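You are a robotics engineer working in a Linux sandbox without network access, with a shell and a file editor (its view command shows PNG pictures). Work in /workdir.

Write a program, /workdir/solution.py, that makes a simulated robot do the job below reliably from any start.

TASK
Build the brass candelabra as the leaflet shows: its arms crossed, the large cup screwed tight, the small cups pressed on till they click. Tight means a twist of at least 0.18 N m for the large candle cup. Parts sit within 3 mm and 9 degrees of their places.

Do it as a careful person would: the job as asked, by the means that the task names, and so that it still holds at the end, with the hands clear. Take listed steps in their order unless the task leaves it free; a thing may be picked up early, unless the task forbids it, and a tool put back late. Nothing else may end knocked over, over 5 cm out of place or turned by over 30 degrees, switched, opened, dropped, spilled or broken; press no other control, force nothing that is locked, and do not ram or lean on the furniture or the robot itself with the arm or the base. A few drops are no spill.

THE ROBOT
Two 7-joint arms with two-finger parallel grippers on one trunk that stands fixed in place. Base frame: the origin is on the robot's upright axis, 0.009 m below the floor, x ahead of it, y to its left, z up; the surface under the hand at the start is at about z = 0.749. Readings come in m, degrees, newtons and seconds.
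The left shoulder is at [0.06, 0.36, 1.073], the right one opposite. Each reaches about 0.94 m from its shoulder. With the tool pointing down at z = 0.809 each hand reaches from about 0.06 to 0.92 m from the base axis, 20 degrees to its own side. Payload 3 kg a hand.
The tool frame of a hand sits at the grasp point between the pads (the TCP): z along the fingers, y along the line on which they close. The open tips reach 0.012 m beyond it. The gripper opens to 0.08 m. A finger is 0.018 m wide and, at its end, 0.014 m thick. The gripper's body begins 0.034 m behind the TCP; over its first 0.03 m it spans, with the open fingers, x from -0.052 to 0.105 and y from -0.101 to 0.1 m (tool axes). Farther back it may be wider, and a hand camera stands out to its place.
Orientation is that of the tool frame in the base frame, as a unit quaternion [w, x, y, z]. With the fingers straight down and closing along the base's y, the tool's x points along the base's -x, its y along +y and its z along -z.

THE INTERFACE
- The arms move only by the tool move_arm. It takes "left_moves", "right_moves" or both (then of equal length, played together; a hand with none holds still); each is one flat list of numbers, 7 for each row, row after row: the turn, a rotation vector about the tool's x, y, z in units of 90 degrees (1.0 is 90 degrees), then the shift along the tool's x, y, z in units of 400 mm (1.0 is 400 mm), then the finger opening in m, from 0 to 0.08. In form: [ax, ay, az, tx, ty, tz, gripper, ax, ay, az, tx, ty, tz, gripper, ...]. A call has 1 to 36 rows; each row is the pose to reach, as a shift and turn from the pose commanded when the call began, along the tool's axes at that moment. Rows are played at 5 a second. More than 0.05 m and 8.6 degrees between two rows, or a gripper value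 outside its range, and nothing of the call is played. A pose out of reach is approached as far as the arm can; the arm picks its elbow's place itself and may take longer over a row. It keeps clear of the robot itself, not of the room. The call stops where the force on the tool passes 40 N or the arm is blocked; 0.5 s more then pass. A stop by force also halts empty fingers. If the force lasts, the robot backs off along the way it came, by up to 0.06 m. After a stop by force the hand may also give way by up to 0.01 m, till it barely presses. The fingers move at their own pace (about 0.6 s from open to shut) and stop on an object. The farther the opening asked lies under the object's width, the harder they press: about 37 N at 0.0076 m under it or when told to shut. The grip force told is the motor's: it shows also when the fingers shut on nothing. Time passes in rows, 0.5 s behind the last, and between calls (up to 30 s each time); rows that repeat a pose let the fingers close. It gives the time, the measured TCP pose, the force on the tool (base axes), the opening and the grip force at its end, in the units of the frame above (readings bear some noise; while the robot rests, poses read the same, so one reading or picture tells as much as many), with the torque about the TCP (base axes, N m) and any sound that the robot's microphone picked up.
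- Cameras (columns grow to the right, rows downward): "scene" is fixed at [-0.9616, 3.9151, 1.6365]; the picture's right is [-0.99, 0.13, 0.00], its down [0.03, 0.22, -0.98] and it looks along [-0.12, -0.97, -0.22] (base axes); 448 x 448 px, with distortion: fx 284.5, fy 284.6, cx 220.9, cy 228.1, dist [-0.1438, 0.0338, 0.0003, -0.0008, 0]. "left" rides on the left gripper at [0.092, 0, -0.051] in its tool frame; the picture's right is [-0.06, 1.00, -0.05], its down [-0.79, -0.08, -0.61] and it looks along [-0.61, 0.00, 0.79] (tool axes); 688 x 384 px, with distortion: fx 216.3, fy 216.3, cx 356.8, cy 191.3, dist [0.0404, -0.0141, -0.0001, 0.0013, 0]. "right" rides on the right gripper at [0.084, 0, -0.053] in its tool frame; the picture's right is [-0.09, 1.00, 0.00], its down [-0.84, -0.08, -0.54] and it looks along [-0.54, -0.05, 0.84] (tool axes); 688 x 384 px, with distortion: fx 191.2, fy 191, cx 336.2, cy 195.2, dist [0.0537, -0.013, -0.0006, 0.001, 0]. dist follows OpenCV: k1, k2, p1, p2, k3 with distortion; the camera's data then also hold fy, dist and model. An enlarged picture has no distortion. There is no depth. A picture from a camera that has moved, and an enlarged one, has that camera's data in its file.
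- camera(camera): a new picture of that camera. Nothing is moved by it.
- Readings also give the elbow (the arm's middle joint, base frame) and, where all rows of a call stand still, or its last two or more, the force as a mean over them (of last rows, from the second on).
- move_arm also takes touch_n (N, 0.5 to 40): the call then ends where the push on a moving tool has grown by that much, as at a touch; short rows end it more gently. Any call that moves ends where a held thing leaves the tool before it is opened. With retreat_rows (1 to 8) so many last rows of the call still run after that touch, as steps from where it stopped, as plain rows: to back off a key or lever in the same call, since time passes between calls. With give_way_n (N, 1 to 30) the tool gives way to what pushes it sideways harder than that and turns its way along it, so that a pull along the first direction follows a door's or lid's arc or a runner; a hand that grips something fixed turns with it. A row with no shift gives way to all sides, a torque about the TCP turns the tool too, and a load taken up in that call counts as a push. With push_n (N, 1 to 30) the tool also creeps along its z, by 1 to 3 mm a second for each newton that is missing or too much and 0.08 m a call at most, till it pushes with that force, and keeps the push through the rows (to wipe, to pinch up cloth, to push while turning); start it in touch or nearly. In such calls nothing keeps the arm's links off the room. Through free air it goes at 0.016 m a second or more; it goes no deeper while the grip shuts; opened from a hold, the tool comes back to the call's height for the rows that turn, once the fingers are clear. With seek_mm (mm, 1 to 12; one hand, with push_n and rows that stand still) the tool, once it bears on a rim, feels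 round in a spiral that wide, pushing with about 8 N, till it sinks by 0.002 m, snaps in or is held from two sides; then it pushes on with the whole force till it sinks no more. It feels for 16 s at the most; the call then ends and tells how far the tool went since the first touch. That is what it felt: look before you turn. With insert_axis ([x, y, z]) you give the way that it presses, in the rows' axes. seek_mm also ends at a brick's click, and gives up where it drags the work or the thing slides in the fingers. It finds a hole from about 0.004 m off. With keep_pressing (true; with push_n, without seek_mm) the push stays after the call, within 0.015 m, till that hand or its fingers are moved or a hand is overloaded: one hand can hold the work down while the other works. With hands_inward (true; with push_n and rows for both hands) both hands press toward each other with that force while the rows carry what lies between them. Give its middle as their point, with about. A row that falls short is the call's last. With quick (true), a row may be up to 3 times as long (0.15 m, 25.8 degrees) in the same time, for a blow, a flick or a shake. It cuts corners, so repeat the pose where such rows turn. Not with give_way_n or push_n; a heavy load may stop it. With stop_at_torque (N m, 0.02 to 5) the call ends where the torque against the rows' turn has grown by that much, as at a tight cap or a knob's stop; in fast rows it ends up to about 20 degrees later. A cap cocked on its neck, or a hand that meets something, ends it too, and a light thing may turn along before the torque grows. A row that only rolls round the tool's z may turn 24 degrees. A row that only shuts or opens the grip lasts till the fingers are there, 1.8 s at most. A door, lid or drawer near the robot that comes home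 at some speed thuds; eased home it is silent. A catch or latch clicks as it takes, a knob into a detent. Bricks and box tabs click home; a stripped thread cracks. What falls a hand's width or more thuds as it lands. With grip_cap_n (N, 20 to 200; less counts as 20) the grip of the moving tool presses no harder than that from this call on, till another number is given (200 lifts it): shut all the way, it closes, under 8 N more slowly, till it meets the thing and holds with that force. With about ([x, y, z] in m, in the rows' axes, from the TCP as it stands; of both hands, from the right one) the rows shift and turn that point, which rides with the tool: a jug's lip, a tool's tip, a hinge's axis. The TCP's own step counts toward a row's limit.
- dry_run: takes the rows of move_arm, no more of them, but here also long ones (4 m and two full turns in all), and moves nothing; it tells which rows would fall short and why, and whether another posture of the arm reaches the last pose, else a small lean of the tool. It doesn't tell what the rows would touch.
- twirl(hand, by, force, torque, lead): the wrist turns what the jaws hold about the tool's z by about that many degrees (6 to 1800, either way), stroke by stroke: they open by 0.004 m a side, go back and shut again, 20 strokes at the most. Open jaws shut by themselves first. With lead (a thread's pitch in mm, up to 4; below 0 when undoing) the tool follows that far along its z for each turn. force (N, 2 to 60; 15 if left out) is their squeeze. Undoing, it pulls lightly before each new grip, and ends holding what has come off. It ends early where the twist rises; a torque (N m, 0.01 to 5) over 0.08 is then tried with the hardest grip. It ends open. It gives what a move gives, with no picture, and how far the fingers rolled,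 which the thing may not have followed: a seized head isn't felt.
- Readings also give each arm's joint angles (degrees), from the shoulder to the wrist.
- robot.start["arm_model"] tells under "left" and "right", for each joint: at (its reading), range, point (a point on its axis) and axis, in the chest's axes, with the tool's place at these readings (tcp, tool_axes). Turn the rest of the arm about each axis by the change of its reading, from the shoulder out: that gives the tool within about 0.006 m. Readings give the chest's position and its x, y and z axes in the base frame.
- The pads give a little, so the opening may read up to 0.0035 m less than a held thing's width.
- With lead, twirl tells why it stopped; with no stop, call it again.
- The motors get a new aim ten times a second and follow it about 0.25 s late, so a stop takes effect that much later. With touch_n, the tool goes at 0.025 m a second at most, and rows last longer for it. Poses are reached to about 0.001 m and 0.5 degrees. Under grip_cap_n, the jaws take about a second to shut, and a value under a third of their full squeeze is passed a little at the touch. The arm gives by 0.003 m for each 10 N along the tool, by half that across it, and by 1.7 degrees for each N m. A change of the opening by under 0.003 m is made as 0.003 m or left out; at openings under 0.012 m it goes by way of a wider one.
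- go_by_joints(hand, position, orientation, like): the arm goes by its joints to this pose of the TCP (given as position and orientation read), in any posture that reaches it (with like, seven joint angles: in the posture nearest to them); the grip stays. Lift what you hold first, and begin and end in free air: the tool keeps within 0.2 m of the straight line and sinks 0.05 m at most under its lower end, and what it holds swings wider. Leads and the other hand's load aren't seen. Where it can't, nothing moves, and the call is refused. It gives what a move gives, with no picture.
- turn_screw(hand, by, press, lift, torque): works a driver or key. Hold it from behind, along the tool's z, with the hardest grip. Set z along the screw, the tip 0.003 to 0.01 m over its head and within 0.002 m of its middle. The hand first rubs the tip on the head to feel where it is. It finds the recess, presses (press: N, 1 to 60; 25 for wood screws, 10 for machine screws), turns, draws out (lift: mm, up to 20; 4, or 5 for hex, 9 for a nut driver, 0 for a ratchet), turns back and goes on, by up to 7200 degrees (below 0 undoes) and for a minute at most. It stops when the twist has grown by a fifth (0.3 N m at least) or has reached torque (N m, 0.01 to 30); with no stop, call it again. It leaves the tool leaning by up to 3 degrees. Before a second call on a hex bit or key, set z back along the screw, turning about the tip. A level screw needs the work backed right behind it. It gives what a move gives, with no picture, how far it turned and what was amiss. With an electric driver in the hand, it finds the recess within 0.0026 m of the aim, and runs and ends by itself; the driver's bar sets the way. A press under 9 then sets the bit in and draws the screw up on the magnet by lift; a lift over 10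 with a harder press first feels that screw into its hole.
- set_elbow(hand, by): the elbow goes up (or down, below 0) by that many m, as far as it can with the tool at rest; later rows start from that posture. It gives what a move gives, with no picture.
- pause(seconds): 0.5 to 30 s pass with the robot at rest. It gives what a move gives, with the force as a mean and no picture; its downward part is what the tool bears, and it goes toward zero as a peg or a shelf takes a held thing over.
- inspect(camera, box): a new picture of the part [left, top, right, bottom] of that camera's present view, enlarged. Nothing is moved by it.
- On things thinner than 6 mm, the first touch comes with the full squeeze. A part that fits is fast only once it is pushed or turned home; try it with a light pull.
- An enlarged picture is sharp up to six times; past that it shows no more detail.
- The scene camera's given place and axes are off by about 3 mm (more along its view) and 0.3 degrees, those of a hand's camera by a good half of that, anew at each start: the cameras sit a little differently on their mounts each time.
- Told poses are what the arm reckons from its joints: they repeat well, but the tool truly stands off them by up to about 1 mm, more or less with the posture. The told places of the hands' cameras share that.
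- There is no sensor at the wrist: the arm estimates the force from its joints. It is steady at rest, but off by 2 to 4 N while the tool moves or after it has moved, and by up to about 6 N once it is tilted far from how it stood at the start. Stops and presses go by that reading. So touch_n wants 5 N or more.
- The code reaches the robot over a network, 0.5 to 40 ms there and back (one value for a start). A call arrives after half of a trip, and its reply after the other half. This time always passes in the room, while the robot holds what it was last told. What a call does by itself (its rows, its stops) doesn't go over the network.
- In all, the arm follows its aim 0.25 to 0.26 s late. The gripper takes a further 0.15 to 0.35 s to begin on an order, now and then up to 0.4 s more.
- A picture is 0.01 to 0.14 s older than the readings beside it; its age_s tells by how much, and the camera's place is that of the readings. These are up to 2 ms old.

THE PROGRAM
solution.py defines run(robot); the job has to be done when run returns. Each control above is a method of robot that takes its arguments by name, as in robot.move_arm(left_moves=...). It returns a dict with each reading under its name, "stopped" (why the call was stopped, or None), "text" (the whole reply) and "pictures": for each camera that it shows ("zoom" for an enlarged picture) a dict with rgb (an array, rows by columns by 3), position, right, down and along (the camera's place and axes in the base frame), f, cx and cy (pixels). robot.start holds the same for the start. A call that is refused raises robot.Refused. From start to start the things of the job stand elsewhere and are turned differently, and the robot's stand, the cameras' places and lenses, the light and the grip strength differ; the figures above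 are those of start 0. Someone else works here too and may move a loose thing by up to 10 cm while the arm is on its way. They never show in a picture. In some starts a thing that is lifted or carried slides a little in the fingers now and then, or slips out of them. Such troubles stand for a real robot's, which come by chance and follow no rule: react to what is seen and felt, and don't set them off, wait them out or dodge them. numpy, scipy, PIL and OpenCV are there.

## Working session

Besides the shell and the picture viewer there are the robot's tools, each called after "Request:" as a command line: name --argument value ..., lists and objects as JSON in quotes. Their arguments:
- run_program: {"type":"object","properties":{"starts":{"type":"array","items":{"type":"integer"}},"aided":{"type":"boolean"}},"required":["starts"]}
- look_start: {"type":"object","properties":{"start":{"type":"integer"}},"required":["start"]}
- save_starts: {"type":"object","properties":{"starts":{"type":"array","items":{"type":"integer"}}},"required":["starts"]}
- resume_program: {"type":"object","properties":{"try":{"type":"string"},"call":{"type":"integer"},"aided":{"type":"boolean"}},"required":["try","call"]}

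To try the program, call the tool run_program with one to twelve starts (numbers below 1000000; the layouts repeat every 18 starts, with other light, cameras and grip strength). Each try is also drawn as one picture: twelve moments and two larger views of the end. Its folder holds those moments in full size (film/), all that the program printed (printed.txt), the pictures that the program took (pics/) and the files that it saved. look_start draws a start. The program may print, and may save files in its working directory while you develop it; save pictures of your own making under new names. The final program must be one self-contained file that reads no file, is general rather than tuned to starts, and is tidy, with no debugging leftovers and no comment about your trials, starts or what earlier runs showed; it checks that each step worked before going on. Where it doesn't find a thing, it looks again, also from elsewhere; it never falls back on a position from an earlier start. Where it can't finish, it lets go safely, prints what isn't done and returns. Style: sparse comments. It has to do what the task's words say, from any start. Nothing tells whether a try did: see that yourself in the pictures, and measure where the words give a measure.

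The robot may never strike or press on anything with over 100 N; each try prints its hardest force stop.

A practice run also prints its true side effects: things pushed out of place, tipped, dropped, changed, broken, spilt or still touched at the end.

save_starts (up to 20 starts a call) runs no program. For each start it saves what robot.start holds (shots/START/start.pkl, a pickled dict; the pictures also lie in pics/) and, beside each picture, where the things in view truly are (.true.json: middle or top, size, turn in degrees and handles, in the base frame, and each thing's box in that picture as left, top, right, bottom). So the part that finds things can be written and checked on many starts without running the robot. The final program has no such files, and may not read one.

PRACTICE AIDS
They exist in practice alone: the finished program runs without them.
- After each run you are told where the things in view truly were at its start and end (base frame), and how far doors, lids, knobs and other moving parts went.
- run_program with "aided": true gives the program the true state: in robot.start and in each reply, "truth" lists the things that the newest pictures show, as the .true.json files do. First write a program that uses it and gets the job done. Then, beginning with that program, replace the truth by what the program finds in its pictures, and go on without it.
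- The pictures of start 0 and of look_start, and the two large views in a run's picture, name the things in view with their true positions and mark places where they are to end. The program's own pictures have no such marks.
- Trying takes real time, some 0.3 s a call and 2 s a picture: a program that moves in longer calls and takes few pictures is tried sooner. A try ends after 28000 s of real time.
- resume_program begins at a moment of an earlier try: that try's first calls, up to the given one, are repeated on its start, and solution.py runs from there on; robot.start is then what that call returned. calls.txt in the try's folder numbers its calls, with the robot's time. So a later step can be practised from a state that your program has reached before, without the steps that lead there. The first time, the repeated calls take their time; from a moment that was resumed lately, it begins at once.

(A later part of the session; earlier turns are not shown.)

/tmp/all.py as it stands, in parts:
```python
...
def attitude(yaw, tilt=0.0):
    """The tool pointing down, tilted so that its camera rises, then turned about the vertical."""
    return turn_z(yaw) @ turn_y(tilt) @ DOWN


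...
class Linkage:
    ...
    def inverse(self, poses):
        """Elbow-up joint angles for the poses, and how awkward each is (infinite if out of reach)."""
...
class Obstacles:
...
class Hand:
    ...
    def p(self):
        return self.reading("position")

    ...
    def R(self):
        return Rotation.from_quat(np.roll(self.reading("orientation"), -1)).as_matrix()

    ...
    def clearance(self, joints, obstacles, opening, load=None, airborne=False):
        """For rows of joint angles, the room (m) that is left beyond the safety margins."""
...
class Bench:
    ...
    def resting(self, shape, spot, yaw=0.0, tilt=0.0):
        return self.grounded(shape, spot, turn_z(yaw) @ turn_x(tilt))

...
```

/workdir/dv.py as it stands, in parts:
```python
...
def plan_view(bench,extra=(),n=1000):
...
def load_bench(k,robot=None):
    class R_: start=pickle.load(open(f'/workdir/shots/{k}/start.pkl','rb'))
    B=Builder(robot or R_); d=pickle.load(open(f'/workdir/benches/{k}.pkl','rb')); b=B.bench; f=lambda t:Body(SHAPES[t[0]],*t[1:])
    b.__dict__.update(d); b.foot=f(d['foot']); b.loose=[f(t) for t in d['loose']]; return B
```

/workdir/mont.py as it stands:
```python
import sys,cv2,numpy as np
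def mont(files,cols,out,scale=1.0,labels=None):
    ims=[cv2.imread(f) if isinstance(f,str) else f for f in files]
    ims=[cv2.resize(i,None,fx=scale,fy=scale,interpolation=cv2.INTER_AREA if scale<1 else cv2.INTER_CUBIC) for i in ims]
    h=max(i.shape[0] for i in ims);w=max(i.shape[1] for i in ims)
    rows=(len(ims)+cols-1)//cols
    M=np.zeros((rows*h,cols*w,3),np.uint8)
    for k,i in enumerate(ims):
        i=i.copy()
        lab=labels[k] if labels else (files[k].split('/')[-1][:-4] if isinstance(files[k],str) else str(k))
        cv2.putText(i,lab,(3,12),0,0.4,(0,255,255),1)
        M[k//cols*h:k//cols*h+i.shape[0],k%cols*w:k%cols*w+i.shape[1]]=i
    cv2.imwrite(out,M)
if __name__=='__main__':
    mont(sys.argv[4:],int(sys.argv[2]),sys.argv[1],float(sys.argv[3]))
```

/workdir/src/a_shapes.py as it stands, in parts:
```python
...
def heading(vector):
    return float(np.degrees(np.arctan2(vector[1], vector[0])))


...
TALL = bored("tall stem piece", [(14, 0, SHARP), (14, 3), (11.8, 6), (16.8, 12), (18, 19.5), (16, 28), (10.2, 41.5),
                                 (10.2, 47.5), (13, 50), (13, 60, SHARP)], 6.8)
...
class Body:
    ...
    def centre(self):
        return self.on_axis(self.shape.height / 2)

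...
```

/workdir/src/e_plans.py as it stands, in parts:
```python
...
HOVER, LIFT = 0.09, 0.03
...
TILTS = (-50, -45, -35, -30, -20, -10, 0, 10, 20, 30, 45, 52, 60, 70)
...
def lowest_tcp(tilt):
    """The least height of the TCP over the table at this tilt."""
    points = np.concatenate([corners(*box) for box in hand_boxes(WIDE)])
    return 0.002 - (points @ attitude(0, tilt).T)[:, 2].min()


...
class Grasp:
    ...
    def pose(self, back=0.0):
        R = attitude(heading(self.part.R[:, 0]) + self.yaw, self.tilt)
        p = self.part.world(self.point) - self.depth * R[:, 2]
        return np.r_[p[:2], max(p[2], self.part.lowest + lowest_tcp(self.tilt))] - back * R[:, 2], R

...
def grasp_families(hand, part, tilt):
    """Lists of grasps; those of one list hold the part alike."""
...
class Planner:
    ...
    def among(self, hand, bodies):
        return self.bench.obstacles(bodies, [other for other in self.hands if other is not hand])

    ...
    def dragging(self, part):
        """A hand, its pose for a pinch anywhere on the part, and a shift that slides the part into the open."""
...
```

```bash
cd /workdir && cat src/c_arms.py; cat dv.py; cat build.sh
```

```text
# ---------------------------------------------------------------- arms

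DOWN = np.diag([-1.0, 1.0, -1.0])
WIDE = 0.08
TRUNK_FRONT, TRUNK_TOP = 0.12, 1.1


def attitude(yaw, tilt=0.0):
    """The tool pointing down, tilted so that its camera rises, then turned about the vertical."""
    return turn_z(yaw) @ turn_y(tilt) @ DOWN


def hand_boxes(opening):
    """The gripper as boxes (low and high corner) in the tool frame; the last four are the fingers."""
    inner = opening / 2
    finger = [[(-0.009, inner, -0.012), (0.009, inner + 0.015, 0.012)],
              [(-0.011, inner + 0.008, -0.034), (0.011, inner + 0.03, -0.012)]]
    body = [[(-0.016, -0.101, -0.046), (0.016, 0.101, -0.034)], [(-0.03, -0.103, -0.105), (0.03, 0.103, -0.046)],
            [(-0.053, -0.04, -0.09), (-0.02, 0.04, -0.045)], [(0.06, -0.06, -0.06), (0.1, 0.06, -0.043)],
            [(0.02, -0.06, -0.11), (0.125, 0.06, -0.058)]]
    return np.sort(np.r_[body, finger, np.multiply(finger, [1, -1, 1])], axis=1)


def box_distance(points, boxes):
    outside = np.maximum(boxes[:, 0] - points[:, None], points[:, None] - boxes[:, 1])
    return np.linalg.norm(np.maximum(outside, 0), axis=-1)


def sweep(change):
    """About how far the gripper moves (m) for a change of the joint angles."""
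    return np.linalg.norm(np.radians(change) * [0.6, 0.6, 0.5, 0.5, 0.25, 0.25, 0.12], axis=-1)


class Linkage:
    def __init__(self, model, chest, chest_axes):
        self.points = chest + np.array(model["point"]) @ chest_axes
        self.axes = unit(np.array(model["axis"]) @ chest_axes)
        self.tcp = chest + np.array(model["tcp"]) @ chest_axes
        self.tool = (np.array(model["tool_axes"]) @ chest_axes).T
        self.zero, self.limits = np.array(model["at"]), np.array(model["range"]).T
        self.shoulder, self.skews = self.points[0], np.cross(np.eye(3), self.axes[:, None])

    def forward(self, joints):
        """For rows of joint angles: the joints' points and axes, and the tool's place and axes."""
        R, shift, points, axes = np.tile(np.eye(3), (len(joints), 1, 1)), 0.0, [], []
        angles = np.radians(joints - self.zero)[..., None, None]
        turns = np.eye(3) + np.sin(angles) * self.skews + (1 - np.cos(angles)) * (self.skews @ self.skews)
        for i, (point, axis) in enumerate(zip(self.points, self.axes)):
            points.append(R @ point + shift)
            axes.append(R @ axis)
            R = R @ turns[:, i]
            shift = points[-1] - R @ point
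        return np.stack(points, 1), np.stack(axes, 1), R @ self.tcp + shift, R @ self.tool

    def inverse(self, poses):
        """Elbow-up joint angles for the poses, and how awkward each is (infinite if out of reach)."""
        goals, frames = (np.array(column) for column in zip(*poses))
        joints, used = np.tile([0.0, 20, 0, 110, 0, 50, 0], (len(goals), 1)), [0, 1, 3, 4, 5]
        joints[:, 0] = [heading(goal - self.shoulder) * self.axes[0, 2] for goal in goals]
        for _ in range(16):
            points, axes, p, R = self.forward(joints)
            error = np.c_[goals - p, 0.3 * (frames[..., 2] - R[..., 2])]
            J = np.concatenate([np.cross(axes, p[:, None] - points), 0.3 * np.cross(axes, R[:, None, :, 2])], -1)
            J, damping = J[:, used], np.multiply.outer(1e-5 + 0.5 * (error ** 2).sum(1), np.eye(5))
            change = np.linalg.solve(J @ J.transpose(0, 2, 1) + damping, J @ error[..., None])[..., 0]
            joints[:, used] += np.degrees(change) / np.maximum(1, np.abs(change).max(1, keepdims=True) / 0.35)
            joints[:, 3] = np.maximum(joints[:, 3], 38)
        local = np.einsum("nij,ni->nj", R, frames[..., 0])
        roll = np.degrees(np.arctan2(local[:, 1], local[:, 0])) * np.sign(self.axes[6] @ self.tool[:, 2])
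        middle = self.limits[:, 6].mean()
        joints[:, 6] = middle + wrap(roll - middle)
        room = np.minimum(joints - self.limits[0], self.limits[1] - joints).min(1)
        strain = (np.clip(1 - room / 25, 0, None) ** 2 + np.clip(1 - (joints[:, 3] - 38) / 25, 0, None) ** 2
                  + (joints[:, 4] / 90) ** 2 + 0.1 * ((joints[:, 6] - middle) / 160) ** 2)
        return joints, np.where((room > 6) & (np.linalg.norm(error, axis=1) < 0.001), strain, np.inf)

    def balls(self, points, axes, side):
        """Centres and radii of balls that cover the forearm and the wrist."""
        elbow, wrist, flange, inward = points[:, 3], points[:, 4], points[:, 6], -side * axes[:, 5]
        ahead = axes[:, 4] * np.sign(((wrist - elbow) * axes[:, 4]).sum(1, keepdims=True))
        back = axes[:, 6] * np.sign(((wrist - flange) * axes[:, 6]).sum(1, keepdims=True))
        balls = [(flange + k * back, 0.055) for k in (0.02, 0.055, 0.09, 0.125, 0.15)]
        balls += [(wrist + k * inward, 0.062) for k in (-0.005, 0.04, 0.08)]
        balls += [(wrist - k * ahead + 0.06 * inward, 0.058) for k in (0.05, 0.1, 0.15)]
        balls += [(wrist - k * ahead, 0.07) for k in (0.17, 0.24, 0.31, 0.38)]
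        return np.stack([centre for centre, _ in balls], 1), np.array([radius for _, radius in balls])


class Obstacles:
    def __init__(self, points, table_z, wall):
        self.points, self.table_z, self.wall = points, table_z, wall
        self.tree = cKDTree(points)

    def room(self, points):
        """The distance from the wall and from the robot's trunk."""
        trunk = np.maximum(points[..., 0] - TRUNK_FRONT, points[..., 2] - TRUNK_TOP)
        return np.minimum(self.wall[3] - points @ self.wall[:3], trunk)

    def distance(self, points):
        return self.tree.query(points, distance_upper_bound=0.12)[0]


class Link:
    """The robot and its latest readings."""

    def __init__(self, robot):
        self.robot, self.readings, self.clicked = robot, dict(robot.start), False

    def call(self, control, **arguments):
        try:
            reply = getattr(self.robot, control)(**arguments)
        except self.robot.Refused as refusal:
            raise NoWay(f"{control} was refused: {refusal}") from refusal
        self.readings.update(reply)
        self.clicked |= any(sound in str(reply.get("heard")) for sound in ("snap", "click"))
        return reply


class Hand:
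    def __init__(self, name, link):
        self.name, self.link, self.side, start = name, link, SIDE[name], link.readings
        self.linkage = Linkage(start["arm_model"][name], np.array(start["chest position"]),
                               np.array(start["chest axes"]))
        self.grip, self.load, self.eye_error = WIDE, None, np.zeros(6)
        self.lens = camera_of(start["pictures"][name]).carried(-self.R.T @ self.p, self.R.T)
        self.park = np.array([0.33, self.side * 0.62, 1.18]), attitude(self.side * 20)
        self.park_joints = self.linkage.inverse([self.park])[0][0]
        self.aim, self.failures, self.way_out, self.at_rest = self.park, [], 0.0, True

    def reading(self, name):
        return np.array(self.link.readings[f"{self.name}_{name}"], float)

    @property
    def p(self):
        return self.reading("position")

    @property
    def R(self):
        return Rotation.from_quat(np.roll(self.reading("orientation"), -1)).as_matrix()

    @property
    def opening(self):
        return float(self.reading("opening"))

    @property
    def joints(self):
        return self.reading("joint angles")

    def shot_of(self, picture):
        return Shot(picture["rgb"], camera_of(picture).adjusted(self.eye_error), (self.p, self.R), self.opening)

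    def photo(self):
        return self.shot_of(self.link.call("camera", camera=self.name)["pictures"][self.name])

    def zoom(self, points, margin):
        """An enlarged picture of the points, with that margin (m) around them."""
        if not self.at_rest:
            self.act("pause", seconds=0.5)
        camera = self.lens.carried(self.p, self.R)
        pixels, size = camera.project(points), np.array(camera.size)
        pixels = pixels[camera.shows(pixels, -20)]
        if not len(pixels):
            raise Trouble("the place to look at is out of view")
        border = margin * camera.focus[0] / max(0.05, (points.mean(0) - camera.p) @ camera.R[:, 2])
        half = size * np.clip(((np.ptp(pixels, axis=0) + 2 * border) / size).max(), 1 / 6, 0.99) / 2
        middle = np.clip((pixels.min(0) + pixels.max(0)) / 2, half, size - half)
        box = np.r_[middle - half, middle + half].tolist()
        return self.shot_of(self.link.call("inspect", camera=self.name, box=box)["pictures"]["zoom"])

    def act(self, control, **arguments):
        reply = self.link.call(control, **arguments)
        self.at_rest = control == "pause"
        if self.load is not None and (self.opening < 0.012 or "left the tool" in str(reply["stopped"])):
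            name, self.load, self.way_out = self.load.shape.name, None, 0.04
            raise Slip(f"the {name} slipped out of the fingers")
        return reply

    def play(self, rows, **options):
        moves = [float(number) for row in rows for number in (*row, self.grip)]
        options = {name: value for name, value in options.items() if value is not None}
        return self.act("move_arm", **{f"{self.name}_moves": moves}, **options)

    def move(self, p, R=None, step=0.02, **options):
        """A straight move in rows of at most that step."""
        spin, shift = turn_vector(self.R.T @ (self.R if R is None else R)), (p - self.p) @ self.R
        count = int(np.clip(np.ceil(max(norm(shift) / step, norm(spin) / 6)), 1, 36))
        return self.play([np.r_[spin / 90, shift / 0.4] * (k + 1) / count for k in range(count)], **options)

    def settle(self, p, R, within=0.0003):
        for gain in (1, 0.7, 0.6, 0.6):
            if norm(p - self.p) < within and norm(turn_vector(self.R.T @ R)) < 0.5:
                break
            self.move(self.p + gain * (p - self.p), R, 0.01)

        self.grip = float(np.clip(opening, 0, WIDE))
        return self.play(np.zeros((2, 6)))

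    def let_go(self):
        self.load, self.way_out = None, 0.06
        self.withdraw()

    def reach_in(self, p, R, way_out):
        """Brings the open fingers round a thing, from which they have to draw back that far."""
        self.way_out = way_out
        self.move(p, R, 0.005, touch_n=8)
        if norm(p - self.p) > 0.004:
            raise Trouble(f"the {self.name} hand met something")

    def withdraw(self):
        """Opens the fingers, unless they carry a load, and draws them back from the thing that they are round."""
        if self.load is None and not self.grip:
            self.set_grip(max(0.03, self.opening + 0.012))
        back, self.way_out = self.way_out, 0.0
        if back:
            self.move(self.p - back * self.R[:, 2] + 0.002 * UP, step=0.011)

    def swing(self, joints):
        """Goes to the joint angles or, if that is refused, feels its way there; tells if it was stopped."""
        places, frames = self.linkage.forward(np.linspace(self.joints, joints, 5)[1:])[2:]
        orientation = np.roll(Rotation.from_matrix(frames[-1]).as_quat(), 1)
        try:
            return bool(self.act("go_by_joints", hand=self.name, position=places[-1].tolist(),
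                                 orientation=orientation.tolist(), like=joints.tolist())["stopped"])
        except NoWay:
            return any(self.move(p, R, touch_n=15)["stopped"] for p, R in zip(places, frames))

    def skin(self):
        """Points on the gripper, the wrist and the forearm when they are parked."""
        centres, radii = self.linkage.balls(*self.linkage.forward(self.park_joints[None])[:2], self.side)
        around = unit(np.r_[corners([-1] * 3, [1] * 3), np.eye(3), -np.eye(3)])
        gripper = self.park[0] + np.concatenate([corners(*box) for box in hand_boxes(WIDE)]) @ self.park[1].T
        return np.r_[(centres[0, :, None] + radii[:, None, None] * around).reshape(-1, 3), gripper]

    def clearance(self, joints, obstacles, opening, load=None, airborne=False):
        """For rows of joint angles, the room (m) that is left beyond the safety margins."""
        points, axes, places, frames = self.linkage.forward(joints)
        centres, radii = self.linkage.balls(points, axes, self.side)
        gaps = np.min([obstacles.distance(centres), obstacles.room(centres), centres[..., 2] - obstacles.table_z], 0)
        gaps = (gaps - radii).min(1) - 0.008
        boxes = hand_boxes(opening)
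        margins = np.r_[np.full(len(boxes) - 4, 0.006), np.full(4, 0.002)]
        cargo = np.zeros((0, 3)) if load is None else load.world(load.shape.skin[::2])
        outer = np.concatenate([cargo, *itertools.starmap(corners, boxes)])
        for i, (p, R) in enumerate(zip(places, frames)):
            near = (obstacles.points[obstacles.tree.query_ball_point(p - 0.04 * R[:, 2], 0.19)] - p) @ R
            gaps[i] = min((box_distance(near, boxes) - margins).min(initial=gaps[i]),
                          obstacles.room(p + outer @ R.T).min(),
                          obstacles.distance(p + cargo @ R.T).min(initial=1) - 0.004,
                          p[2] + (outer @ R[2]).min() - obstacles.table_z - 0.006 if airborne else 1)
        return gaps

    def route(self, p, R, obstacles):
        """The joint angles at the corners of a short and clear way to the pose."""
        def gaps_at(joints):
            return self.clearance(joints, obstacles, self.opening, self.load, airborne=True)

        @functools.cache
        def comfort(i, j):
            """The least room on a leg, but for what can't be helped near the way's ends."""
            way = np.linspace(nodes[i], nodes[j], int(sweep(nodes[i] - nodes[j]) / 0.015) + 2)
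            gaps = gaps_at(way)
            return gaps[gaps < (ends + 0.03 * sweep(way[:, None] - nodes[:2])).min(1) - 0.001].min(initial=1)

        shifts = [np.zeros(3), *ring(0.05, 0, 6), *ring(0.13, 0, 6)]
        levels = obstacles.table_z + np.array([0.12, 0.2, 0.3, 0.38, 0.46])
        joints, strain = self.linkage.inverse(
            [(p, R)] + [(np.r_[a[:2], z] + shift, A) for a, A in ((self.p, self.R), (p, R))
                        for z in (a[2], *levels[levels > a[2] + 0.02]) for shift in shifts])
        if not np.isfinite(strain[0]):
            raise NoWay(f"the {self.name} arm does not reach there")
        vias = joints[1:][strain[1:] < 2]
        nodes = np.r_[[self.joints], joints[:1], vias[gaps_at(vias) > 0.004]]
        ends = gaps_at(nodes[:2])
        for wanted in (0.02, 0.008, 0.0) if ends[1] > -0.003 else ():
            lengths = sweep(nodes[:, None] - nodes) + 0.15
            for _ in range(250):
                before, way = dijkstra(lengths, indices=1, return_predecessors=True)[1], [0]
                if before[0] < 0:
                    break
                while way[-1] != 1:
                    way.append(before[way[-1]])
                blocked = next((leg for leg in zip(way, way[1:]) if comfort(*leg) < wanted), None)
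                if blocked is None:
                    dbg('      route', len(way), wanted, ends, comfort.cache_info().misses) if wanted < 0.02 or comfort.cache_info().misses > 60 else 0  #D
                    return nodes[way]
                lengths[blocked] = lengths[blocked[::-1]] = np.inf
                lengths[:, [node for node in blocked if node > 1]] += 0.04
        raise NoWay(f"there is no clear way for the {self.name} arm")

    def travel(self, p, R, obstacles):
        """Goes by short legs, as only on these the joints are sure to move evenly."""
        self.aim = p, R
        way = self.route(p, R, obstacles)
        stops = np.concatenate([np.linspace(a, b, int(np.abs(b - a)[:6].max() / 45) + 2)[1:]
                                for a, b in zip(way, way[1:])])
        for joints in stops:
            if self.swing(joints):
                raise Upset(f"the {self.name} arm was stopped on its way")

import glob,pickle,time,sys
_src=''.join(open(f).read() for f in sorted(glob.glob('/workdir/src/[a-y]_*.py')))
open('/tmp/all.py','w').write(_src)
exec(compile(_src,'/tmp/all.py','exec'))
from mont import mont
np.set_printoptions(precision=4,suppress=True,linewidth=170)
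def cam_of(p):
    R=np.array([p['right'],p['down'],p['along']]).T; u,_,v=np.linalg.svd(R)
    return Camera(np.array(p['position']),u@v,(p['f'],p.get('fy',p['f'])),(p['cx'],p['cy']),p['rgb'].shape[1::-1],np.array(p['dist'],float) if 'dist' in p else None)
def overlay(shot,bodies,cam=None,n=300,half=None,P=None):
    cam=cam or shot.camera
    b=bodies[0]; half=half or 1.25*b.scale*np.hypot(b.shape.radius,b.shape.height/2)
    v=cam.facing(b.centre if P is None else P,half,2*half/n)
    im=np.clip(255*(sample(shot.image,cam.project(v.p+v.rays(v.grid())))/255)**0.75,0,255).astype(np.uint8)[...,::-1].copy()
    for b in bodies:
        pts,_=b.shape.edges(b.local(cam.p),half*50)
        for u,w in np.round(v.project(b.world(pts))).astype(int):
            if 0<=u<im.shape[1] and 0<=w<im.shape[0]: im[w,u]=(255,0,255)
    return im[::-1,::-1][:n,:n].copy()
import json
def pic_of(f):
    p=json.load(open(f[:-4]+'.json')); p['rgb']=cv2.imread(f)[...,::-1].copy(); return p
KIND={'foot':FOOT,'tall':TALL,'ball':BALL,'long':LONG,'spool':SPOOL,'short c':SHORT,'pan':PAN,'large':LARGE,'small':SMALL}
def truth_of(k):
    T={}
    for f in glob.glob(f'/workdir/shots/{k}/pics/*.true.json'):
        j=json.load(open(f))
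        for t in (j if isinstance(j,list) else j.get('things',j.get('truth'))): T[t['name'],tuple(t['centre'])]=t
    return list(T.values())
def body_of(t,S):
    ks=[k for k in KIND if k in t['name']]
    if not ks: return None
    sh=KIND[ks[0]]; R=turn_z(t['yaw'])@turn_x(t['tilt'])
    return Body(sh,np.array(t['centre'])-R[:,2]*sh.height/2*S,R,S)
def hands_of(k):
    class R_: start=pickle.load(open(f'/workdir/shots/{k}/start.pkl','rb'))
    link=Link(R_); return [Hand(h,link) for h in HANDS]
def read_log(d):
    log=pickle.load(open(d+'/log.pkl','rb')); files=[f for f in sorted(glob.glob(d+'/pics/*.png'),key=lambda f:int(f.split('/')[-1].split('_')[0])) if '/000_' not in f]; i=0
    for n,kw,r in log:
        for c,p in r.get('pictures',{}).items():
            if n=='start': p['file']=f'{d}/pics/000_{c}.png'
            else: p['file']=files[i] if i<len(files) else None; i+=1
    return log
def shots_of(d):
    st={}
    for n,kw,r in read_log(d):
        st.update(r)
        if n in('camera','inspect') and 'pictures' in r:
            p=list(r['pictures'].values())[0]; p['rgb']=cv2.imread(p['file'])[...,::-1]; h=kw['camera']
            yield h,r,Shot(p['rgb'],camera_of(p),(np.array(st[h+'_position']),Rotation.from_quat(np.roll(st[h+'_orientation'],-1)).as_matrix()),st[h+'_opening'])
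def _f(a):
    if isinstance(a,(float,np.floating)): return '%.4g'%a
    if isinstance(a,np.ndarray): return str(a.round(3))
    return str(a)
def dbg(*a): print(*map(_f,a))
class Stop(BaseException): pass
class Replay:
    class Refused(Exception): pass
    def __init__(s,d,upto=10**9):
        s.log=read_log(d); s.i=0; s.upto=upto; s.start=s.fill(s.log[0][2])
    def fill(s,r):
        for p in r.get('pictures',{}).values(): p['rgb']=cv2.imread(p['file'])[...,::-1].copy()
        return r
    def __getattr__(s,n):
        def f(**kw):
            s.i+=1
            if s.i>s.upto or s.i>=len(s.log): raise Stop
            m,_,r=s.log[s.i]
            if m!=n: print('DIVERGED at',s.i,m,n); raise Stop
            if 'refused' in r: raise s.Refused(r['refused'])
            return s.fill(r) if n in('camera','inspect') else r
        return f
def replay(d,upto,quiet=True):
    global dbg
    old=dbg; r=Replay(d,upto); B=Builder(r)
    dbg=(lambda *a:None) if quiet is True else (lambda *a: old(r.i,*a) if r.i>=quiet else None)
    try: B.build()
    except Stop: pass
    except Trouble as t: print('Trouble',t)
    dbg=old; return B
def plan_view(bench,extra=(),n=1000):
    im=np.zeros((int(1.2*n*.8),int(1.6*n*.8),3),np.uint8)
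    def put(P,c):
        for x,y,z in P:
            u,v=int((0.8-y)*n*.8),int((1.2-x)*n*.8)
            if 0<=u<im.shape[1] and 0<=v<im.shape[0]: cv2.circle(im,(u,v),1,c if c else (int(min(255,(z-bench.z)*900)),120,255),-1)
    put(bench.cells()[bench.mat],(0,60,0)); C=bench.cells().reshape(-1,3); put(C[np.abs(bench.inset(C))<0.003],(255,255,255))
    put(bench.leaflet[np.argsort(bench.leaflet[:,2])],None)
    for b in bench.loose+bench.built(): put(b.world(b.shape.skin),(0,255,255))
    for P in extra: put(P,(255,0,255))
    return im
SHAPES={s.name:s for s in [FOOT,SMALL,*STACK]}
def load_bench(k,robot=None):
    class R_: start=pickle.load(open(f'/workdir/shots/{k}/start.pkl','rb'))
    B=Builder(robot or R_); d=pickle.load(open(f'/workdir/benches/{k}.pkl','rb')); b=B.bench; f=lambda t:Body(SHAPES[t[0]],*t[1:])
    b.__dict__.update(d); b.foot=f(d['foot']); b.loose=[f(t) for t in d['loose']]; return B
#!/bin/bash
cd /workdir
python - "$1" <<'P'
import glob,sys
s='\n\n\n'.join(open(f).read().strip('\n') for f in sorted(glob.glob('src/[a-y]_*.py')))+'\n'
if sys.argv[1]=='final': s=''.join(l for l in s.splitlines(True) if not l.rstrip().endswith('#D'))
else: s+=open('rec.py').read()+open('devtail.py').read()
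open('solution.py','w').write(s)
P
python -c "import solution" && wc -l solution.py
```

View /workdir/runs/032_start4013/film.png

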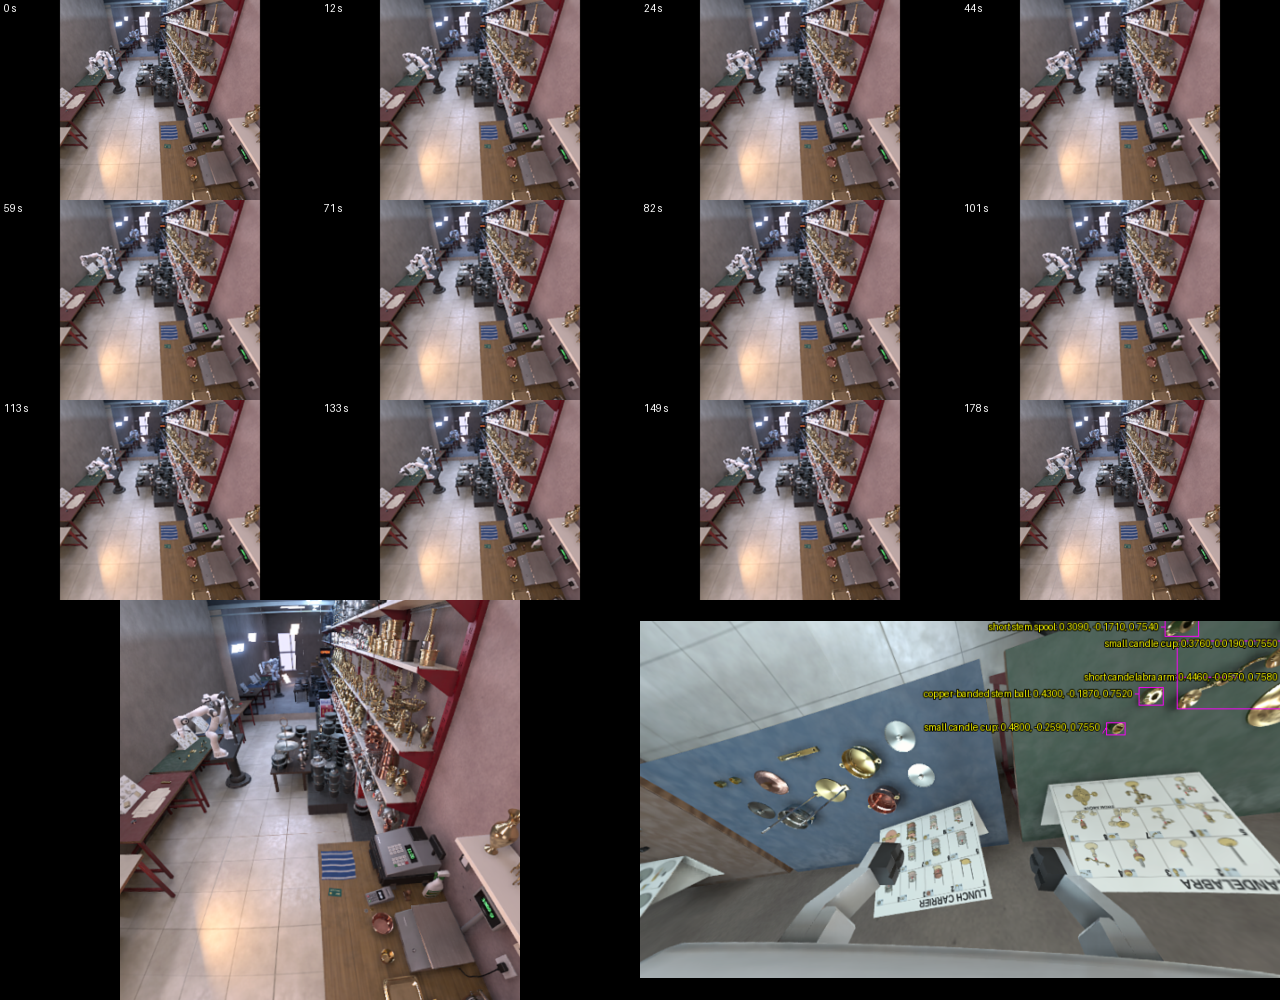

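```bash
cd /workdir && tail -50 runs/032_start4013/calls.txt | cut -c1-220; python - <<'E'
import cv2,numpy as np
d='runs/032_start4013/pics/'
ims=[cv2.imread(d+f) for f in ['127_left.png','132_zoom.png','144_left.png','146_zoom.png']]
ims=[cv2.resize(i,(688,384)) for i in ims]
cv2.imwrite('v/a.png',np.vstack([np.hstack(ims[:2]),np.hstack(ims[2:])]))
E
```

```text
78 100.6 s inspect
79 100.8 s inspect
80 101.0 s inspect
81 101.3 s inspect
82 101.5 s inspect
83 101.8 s inspect
84 102.0 s inspect
85 102.3 s inspect
86 102.5 s inspect
87 107.0 s move_arm
88 108.8 s go_by_joints
89 108.8 s camera
90 109.9 s pause
91 109.9 s inspect
92 112.9 s move_arm
93 113.9 s pause
94 113.9 s inspect
95 115.9 s move_arm
96 117.2 s move_arm
97 118.5 s move_arm
98 119.5 s go_by_joints
99 121.1 s go_by_joints
100 122.1 s pause
101 122.1 s inspect
102 126.2 s move_arm
103 127.3 s move_arm
104 129.0 s move_arm
105 131.7 s move_arm
106 133.3 s go_by_joints
107 133.3 s camera
108 134.5 s pause
109 134.5 s inspect
110 137.7 s move_arm
111 138.7 s pause
112 138.7 s inspect
113 140.7 s move_arm
114 142.0 s move_arm
115 143.3 s move_arm
116 144.7 s go_by_joints
117 146.2 s go_by_joints
118 147.5 s move_arm
119 148.8 s move_arm
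120 150.8 s go_by_joints
121 152.3 s move_arm
122 152.3 s camera
123 153.4 s pause
124 153.4 s inspect
125 174.9 s go_by_joints
126 177.4 s go_by_joints
127 178.1 s go_by_joints
```

View /workdir/v/a.png

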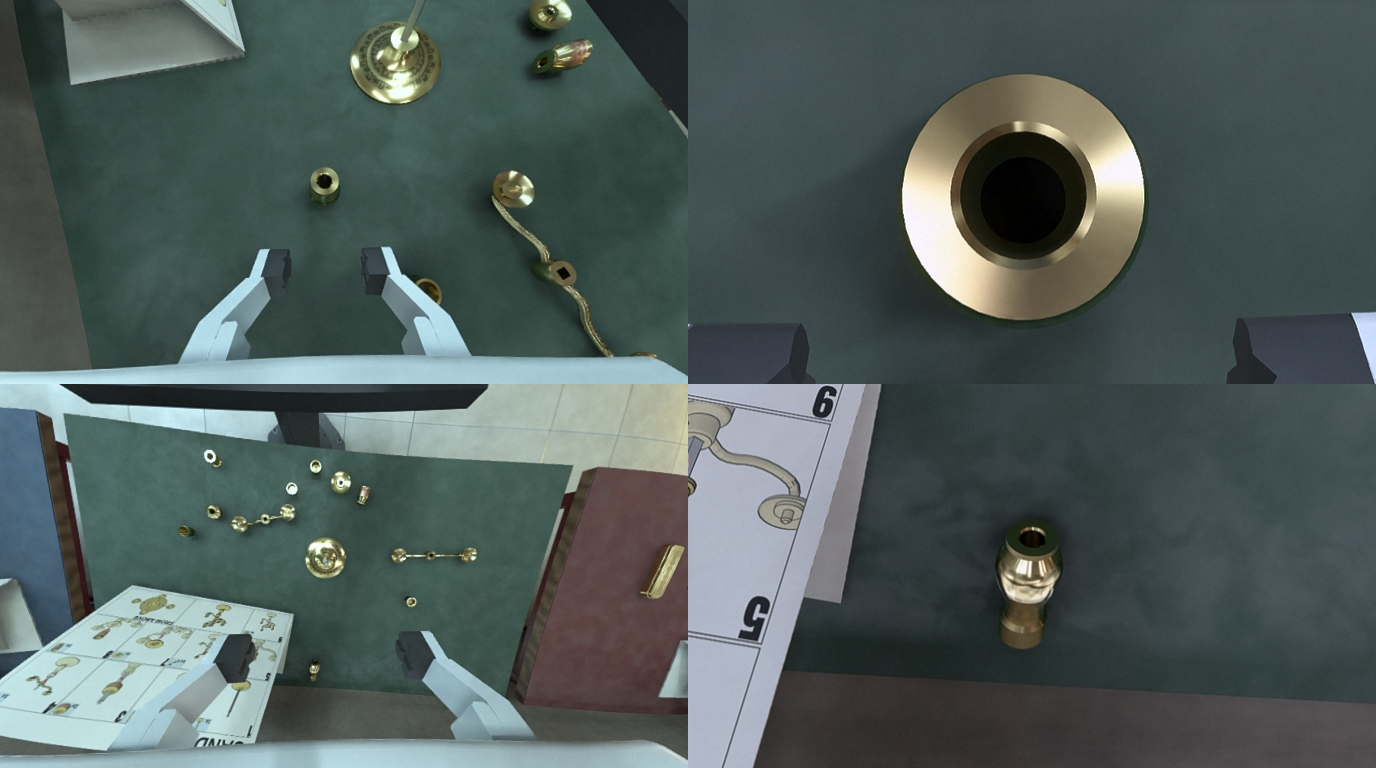

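```bash
cd /workdir && cat > t40.py <<'E'
from dv import *
B=load_bench(17); b=B.bench; P=B.planner
print(b.z,b.scale,b.borders, b.foot.p)
print('leaflet',b.leaflet.min(0),b.leaflet.max(0))
b.loose=[p for p in b.loose if p.shape is not TALL]
part=b.resting(TALL,np.array([0.901,0.061,0]),101,98); b.loose.append(part)
print(part.centre,part.R[:,2])
cv2.imwrite('v/a.png',plan_view(b))
for hand in B.hands:
    for tilt in TILTS:
        for fam in grasp_families(hand,part,tilt):
            for g in fam:
                j,s=hand.linkage.inverse([g.pose(),g.pose(HOVER)])
                if np.isfinite(s[0]):
                    ob=P.among(hand,[])
                    ob2=Obstacles(np.array([[0,0,0.]]),b.z,ob.wall)
                    print(hand.name,tilt,g.yaw,s,hand.clearance(j,ob,g.opening),hand.clearance(j,ob2,g.opening),j[0].round())
t=time.time();print(P.dragging(part),time.time()-t)
E
python t40.py
```

```text
0.7404576651628987 0.0009802735578759044 [[ 0.996  -0.0896  0.      0.9546]
 [ 0.0896  0.996   0.      0.7529]
 [-0.996   0.0896  0.     -0.2683]
 [-0.0896 -0.996   0.      0.4731]] [0.552  0.1019 0.7405]
leaflet [ 0.636 -0.504  0.744] [ 0.948 -0.     1.032]
[0.901  0.061  0.7572] [ 0.9721  0.189  -0.1392]
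(inf, None) 0.276275634765625
```

View /workdir/v/a.png

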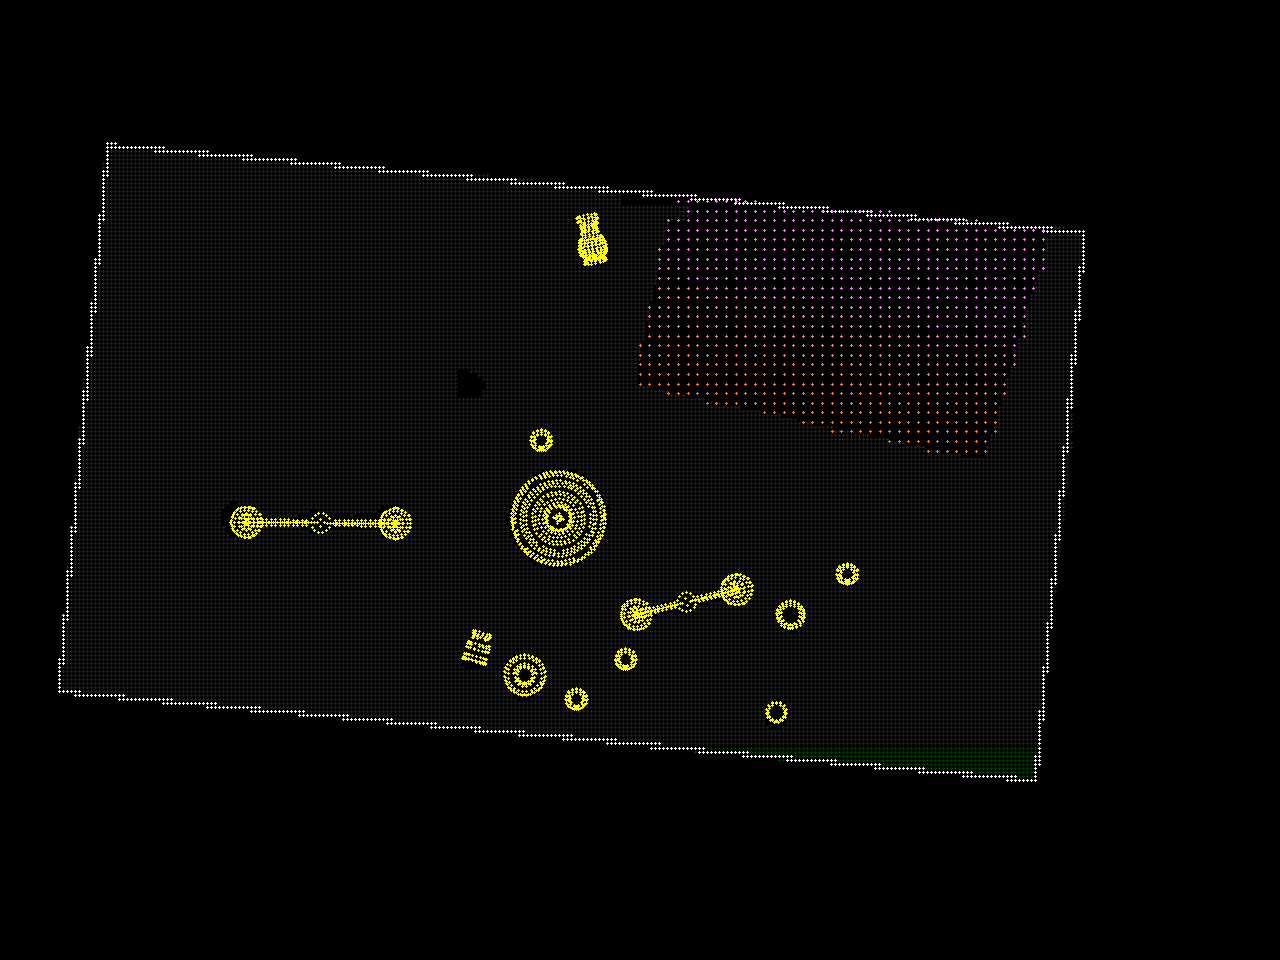

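```bash
cd /workdir && cat > t41.py <<'E'
from dv import *
B=load_bench(17); b=B.bench; P=B.planner
b.loose=[p for p in b.loose if p.shape is not TALL]
part=b.resting(TALL,np.array([0.901,0.061,0]),101,98); b.loose.append(part)
hand=B.hands[0]; L=hand.linkage
print(L.limits, L.points, L.axes, L.tcp, L.zero)
for tilt in (0,20,30,35,45,50,60,70):
    out=[]
    for d in np.arange(0.75,1.05,0.005):
        p=L.shoulder+[d,0,0]; p[2]=b.z+max(0.017,lowest_tcp(tilt))
        j,s=L.inverse([(p,attitude(180,tilt))])
        if np.isfinite(s[0]): out.append((d,j[0].round()))
    print(tilt,lowest_tcp(tilt),out[-1] if out else None)
out=heading(part.centre-L.shoulder)
for tilt in (-50,-45,-35,-30,20,30,35,45,50,60,70):
    ok=[]
    for yaw in range(-180,180,3):
        p=part.centre.copy(); p[2]=b.z+max(0.017,lowest_tcp(tilt))
        j,s=L.inverse([(p,attitude(out+yaw,tilt))])
        if np.isfinite(s[0]):
            ob=P.among(hand,[]); ob2=Obstacles(np.array([[0,0,0.]]),b.z,ob.wall)
            ok.append((yaw,round(hand.clearance(j,ob,0.05)[0]*1e3),round(hand.clearance(j,ob2,0.05)[0]*1e3)))
    print(tilt,round(lowest_tcp(tilt),3),ok)
for k in range(18):
    try: bb=load_bench(k).bench; print(k,bb.borders[0],bb.borders[:,3],bb.foot.p,bb.leaflet.min(0),bb.leaflet.max(0))
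    except Exception as e: print(k,e)
E
python t41.py
```

```text
[[-164.  -99. -164.    6. -164.  -33. -209.]
 [ 164.   99.  164.  174.  164.  179.  119.]] [[ 0.06    0.36    1.073 ]
 [ 0.06    0.36    1.073 ]
 [-0.0468  0.3652  1.3704]
 [ 0.0305  0.3569  1.3982]
 [ 0.3874  0.3241  1.2377]
 [ 0.3874  0.3241  1.2377]
 [ 0.475   0.3164  1.1307]] [[ 0.      0.     -1.    ]
 [ 0.0484  0.9988  0.    ]
 [ 0.3378 -0.0164 -0.9411]
 [ 0.0998  0.9948  0.0185]
 [-0.8034  0.0696  0.5913]
 [ 0.0859  0.9963 -0.0006]
 [ 0.0003  0.0006  1.    ]] [0.475  0.3164 1.0307] [  2.78 -19.77   3.14 146.     1.36  53.76   4.98]
0 0.014 (np.float64(0.795), array([   0.,   77.,    0.,   39.,    0.,   64., -180.]))
20 0.016354492739361917 (np.float64(0.8500000000000001), array([   0.,   79.,    0.,   42.,    0.,   39., -180.]))
30 0.016892304845413264 (np.float64(0.8700000000000001), array([   0.,   82.,    0.,   41.,   -0.,   27., -180.]))
35 0.016992012458627317 (np.float64(0.8750000000000001), array([   0.,   82.,    0.,   43.,   -0.,   19., -180.]))
45 0.016849242404917496 (np.float64(0.8850000000000001), array([   0.,   87.,    0.,   39.,   -0.,    8., -180.]))
50 0.016607851304309272 (np.float64(0.8850000000000001), array([   0.,   89.,    0.,   39.,   -0.,    2., -180.]))
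60 0.025399346400575243 (np.float64(0.8800000000000001), array([   0.,   91.,    0.,   41.,    0.,  -12., -180.]))
70 0.036412802451998044 (np.float64(0.8650000000000001), array([   0.,   91.,    0.,   45.,    0.,  -26., -180.]))
-50 0.06 [(-24, 4, 11), (-21, 2, 16), (-18, 1, 21), (-15, -1, 26), (-12, -2, 31), (-9, -4, 33), (-6, -6, 35), (-3, -6, 36), (0, -6, 38), (3, -6, 39), (6, -6, 33), (9, -6, 33), (12, -6, 34), (15, -6, 36), (18, -6, 39), (21, -6, 41), (24, -6, 41)]
-45 0.049 [(-15, -1, 22), (-12, -2, 27), (-9, -4, 32), (-6, -6, 35), (-3, -6, 37), (0, -6, 38), (3, -6, 40), (6, -6, 42), (9, -6, 43), (12, -6, 42), (15, -6, 41)]
-35 0.026 []
-30 0.017 []
20 0.016 []
30 0.017 []
35 0.017 []
45 0.017 []
50 0.017 []
60 0.025 []
70 0.036 []
0 [ 0.999  -0.0457  0.      1.1395] [ 1.1395  0.6176 -0.4501  0.612 ] [ 0.6601 -0.0106  0.7497] [ 0.804 -0.66   0.744] [ 1.128 -0.18   1.032]
1 [0.9994 0.0359 0.     0.9489] [ 0.9489  0.581  -0.2659  0.6424] [0.5651 0.013  0.7488] [ 0.66  -0.54   0.756] [ 0.96  -0.06   1.044]
2 [ 0.9997 -0.0236  0.      1.1144] [ 1.1144  0.6871 -0.4303  0.5368] [0.6942 0.068  0.7409] [ 0.72  -0.48   0.744] [ 1.116 -0.024  1.032]
3 [0.9971 0.0767 0.     1.1425] [ 1.1425  0.7329 -0.4501  0.5047] [0.713  0.1572 0.7521] [ 0.852 -0.324  0.744] [1.164 0.12  1.032]
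4 [ 0.9999 -0.011   0.      1.0807] [ 1.0807  0.6505 -0.3949  0.5767] [0.6485 0.054  0.7341] [ 0.72  -0.48   0.744] [ 1.08  -0.012  1.032]
5 [ 0.9991 -0.0425  0.      1.0937] [ 1.0937  0.694  -0.4044  0.5357] [0.668  0.0812 0.7459] [ 0.804 -0.528  0.744] [ 1.092 -0.036  1.032]
6 [ 1.     -0.0088  0.      1.103 ] [ 1.103   0.6214 -0.4183  0.6015] [0.6351 0.0671 0.7298] [ 0.756 -0.504  0.744] [ 1.104 -0.048  1.032]
7 [Errno 2] No such file or directory: '/workdir/benches/7.pkl'
8 [ 0.9923 -0.124   0.      0.9794] [ 0.9794  0.7264 -0.295   0.4926] [0.5216 0.0024 0.7329] [ 0.684 -0.468  0.744] [ 0.972 -0.024  1.032]
9 [Errno 2] No such file or directory: '/workdir/benches/9.pkl'
10 [0.9966 0.0823 0.     0.9908] [ 0.9908  0.7264 -0.2953  0.5113] [0.5776 0.1456 0.7475] [ 0.744 -0.372  0.744] [1.02  0.06  1.032]
11 [ 0.9955 -0.0948  0.      1.0643] [ 1.0643  0.5874 -0.3723  0.641 ] [ 0.6443 -0.0298  0.7352] [ 0.744 -0.732  0.732] [ 1.044 -0.168  1.02 ]
12 [Errno 2] No such file or directory: '/workdir/benches/12.pkl'
13 [ 0.9959 -0.0905  0.      1.0372] [ 1.0372  0.6791 -0.344   0.5488] [0.6166 0.0206 0.7506] [ 0.696 -0.636  0.756] [ 1.02  -0.096  1.044]
14 [ 0.995  -0.1001  0.      1.0431] [ 1.0431  0.7521 -0.3541  0.4779] [0.6497 0.0755 0.7332] [ 0.72  -0.36   0.732] [1.056 0.12  1.02 ]
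15 [Errno 2] No such file or directory: '/workdir/benches/15.pkl'
16 [0.9975 0.0707 0.     0.992 ] [ 0.992   0.6872 -0.3031  0.5433] [0.5608 0.0959 0.7449] [ 0.648 -0.42   0.744] [1.02  0.036 1.032]
17 [ 0.996  -0.0896  0.      0.9546] [ 0.9546  0.7529 -0.2683  0.4731] [0.552  0.1019 0.7405] [ 0.636 -0.504  0.744] [ 0.948 -0.     1.032]
```

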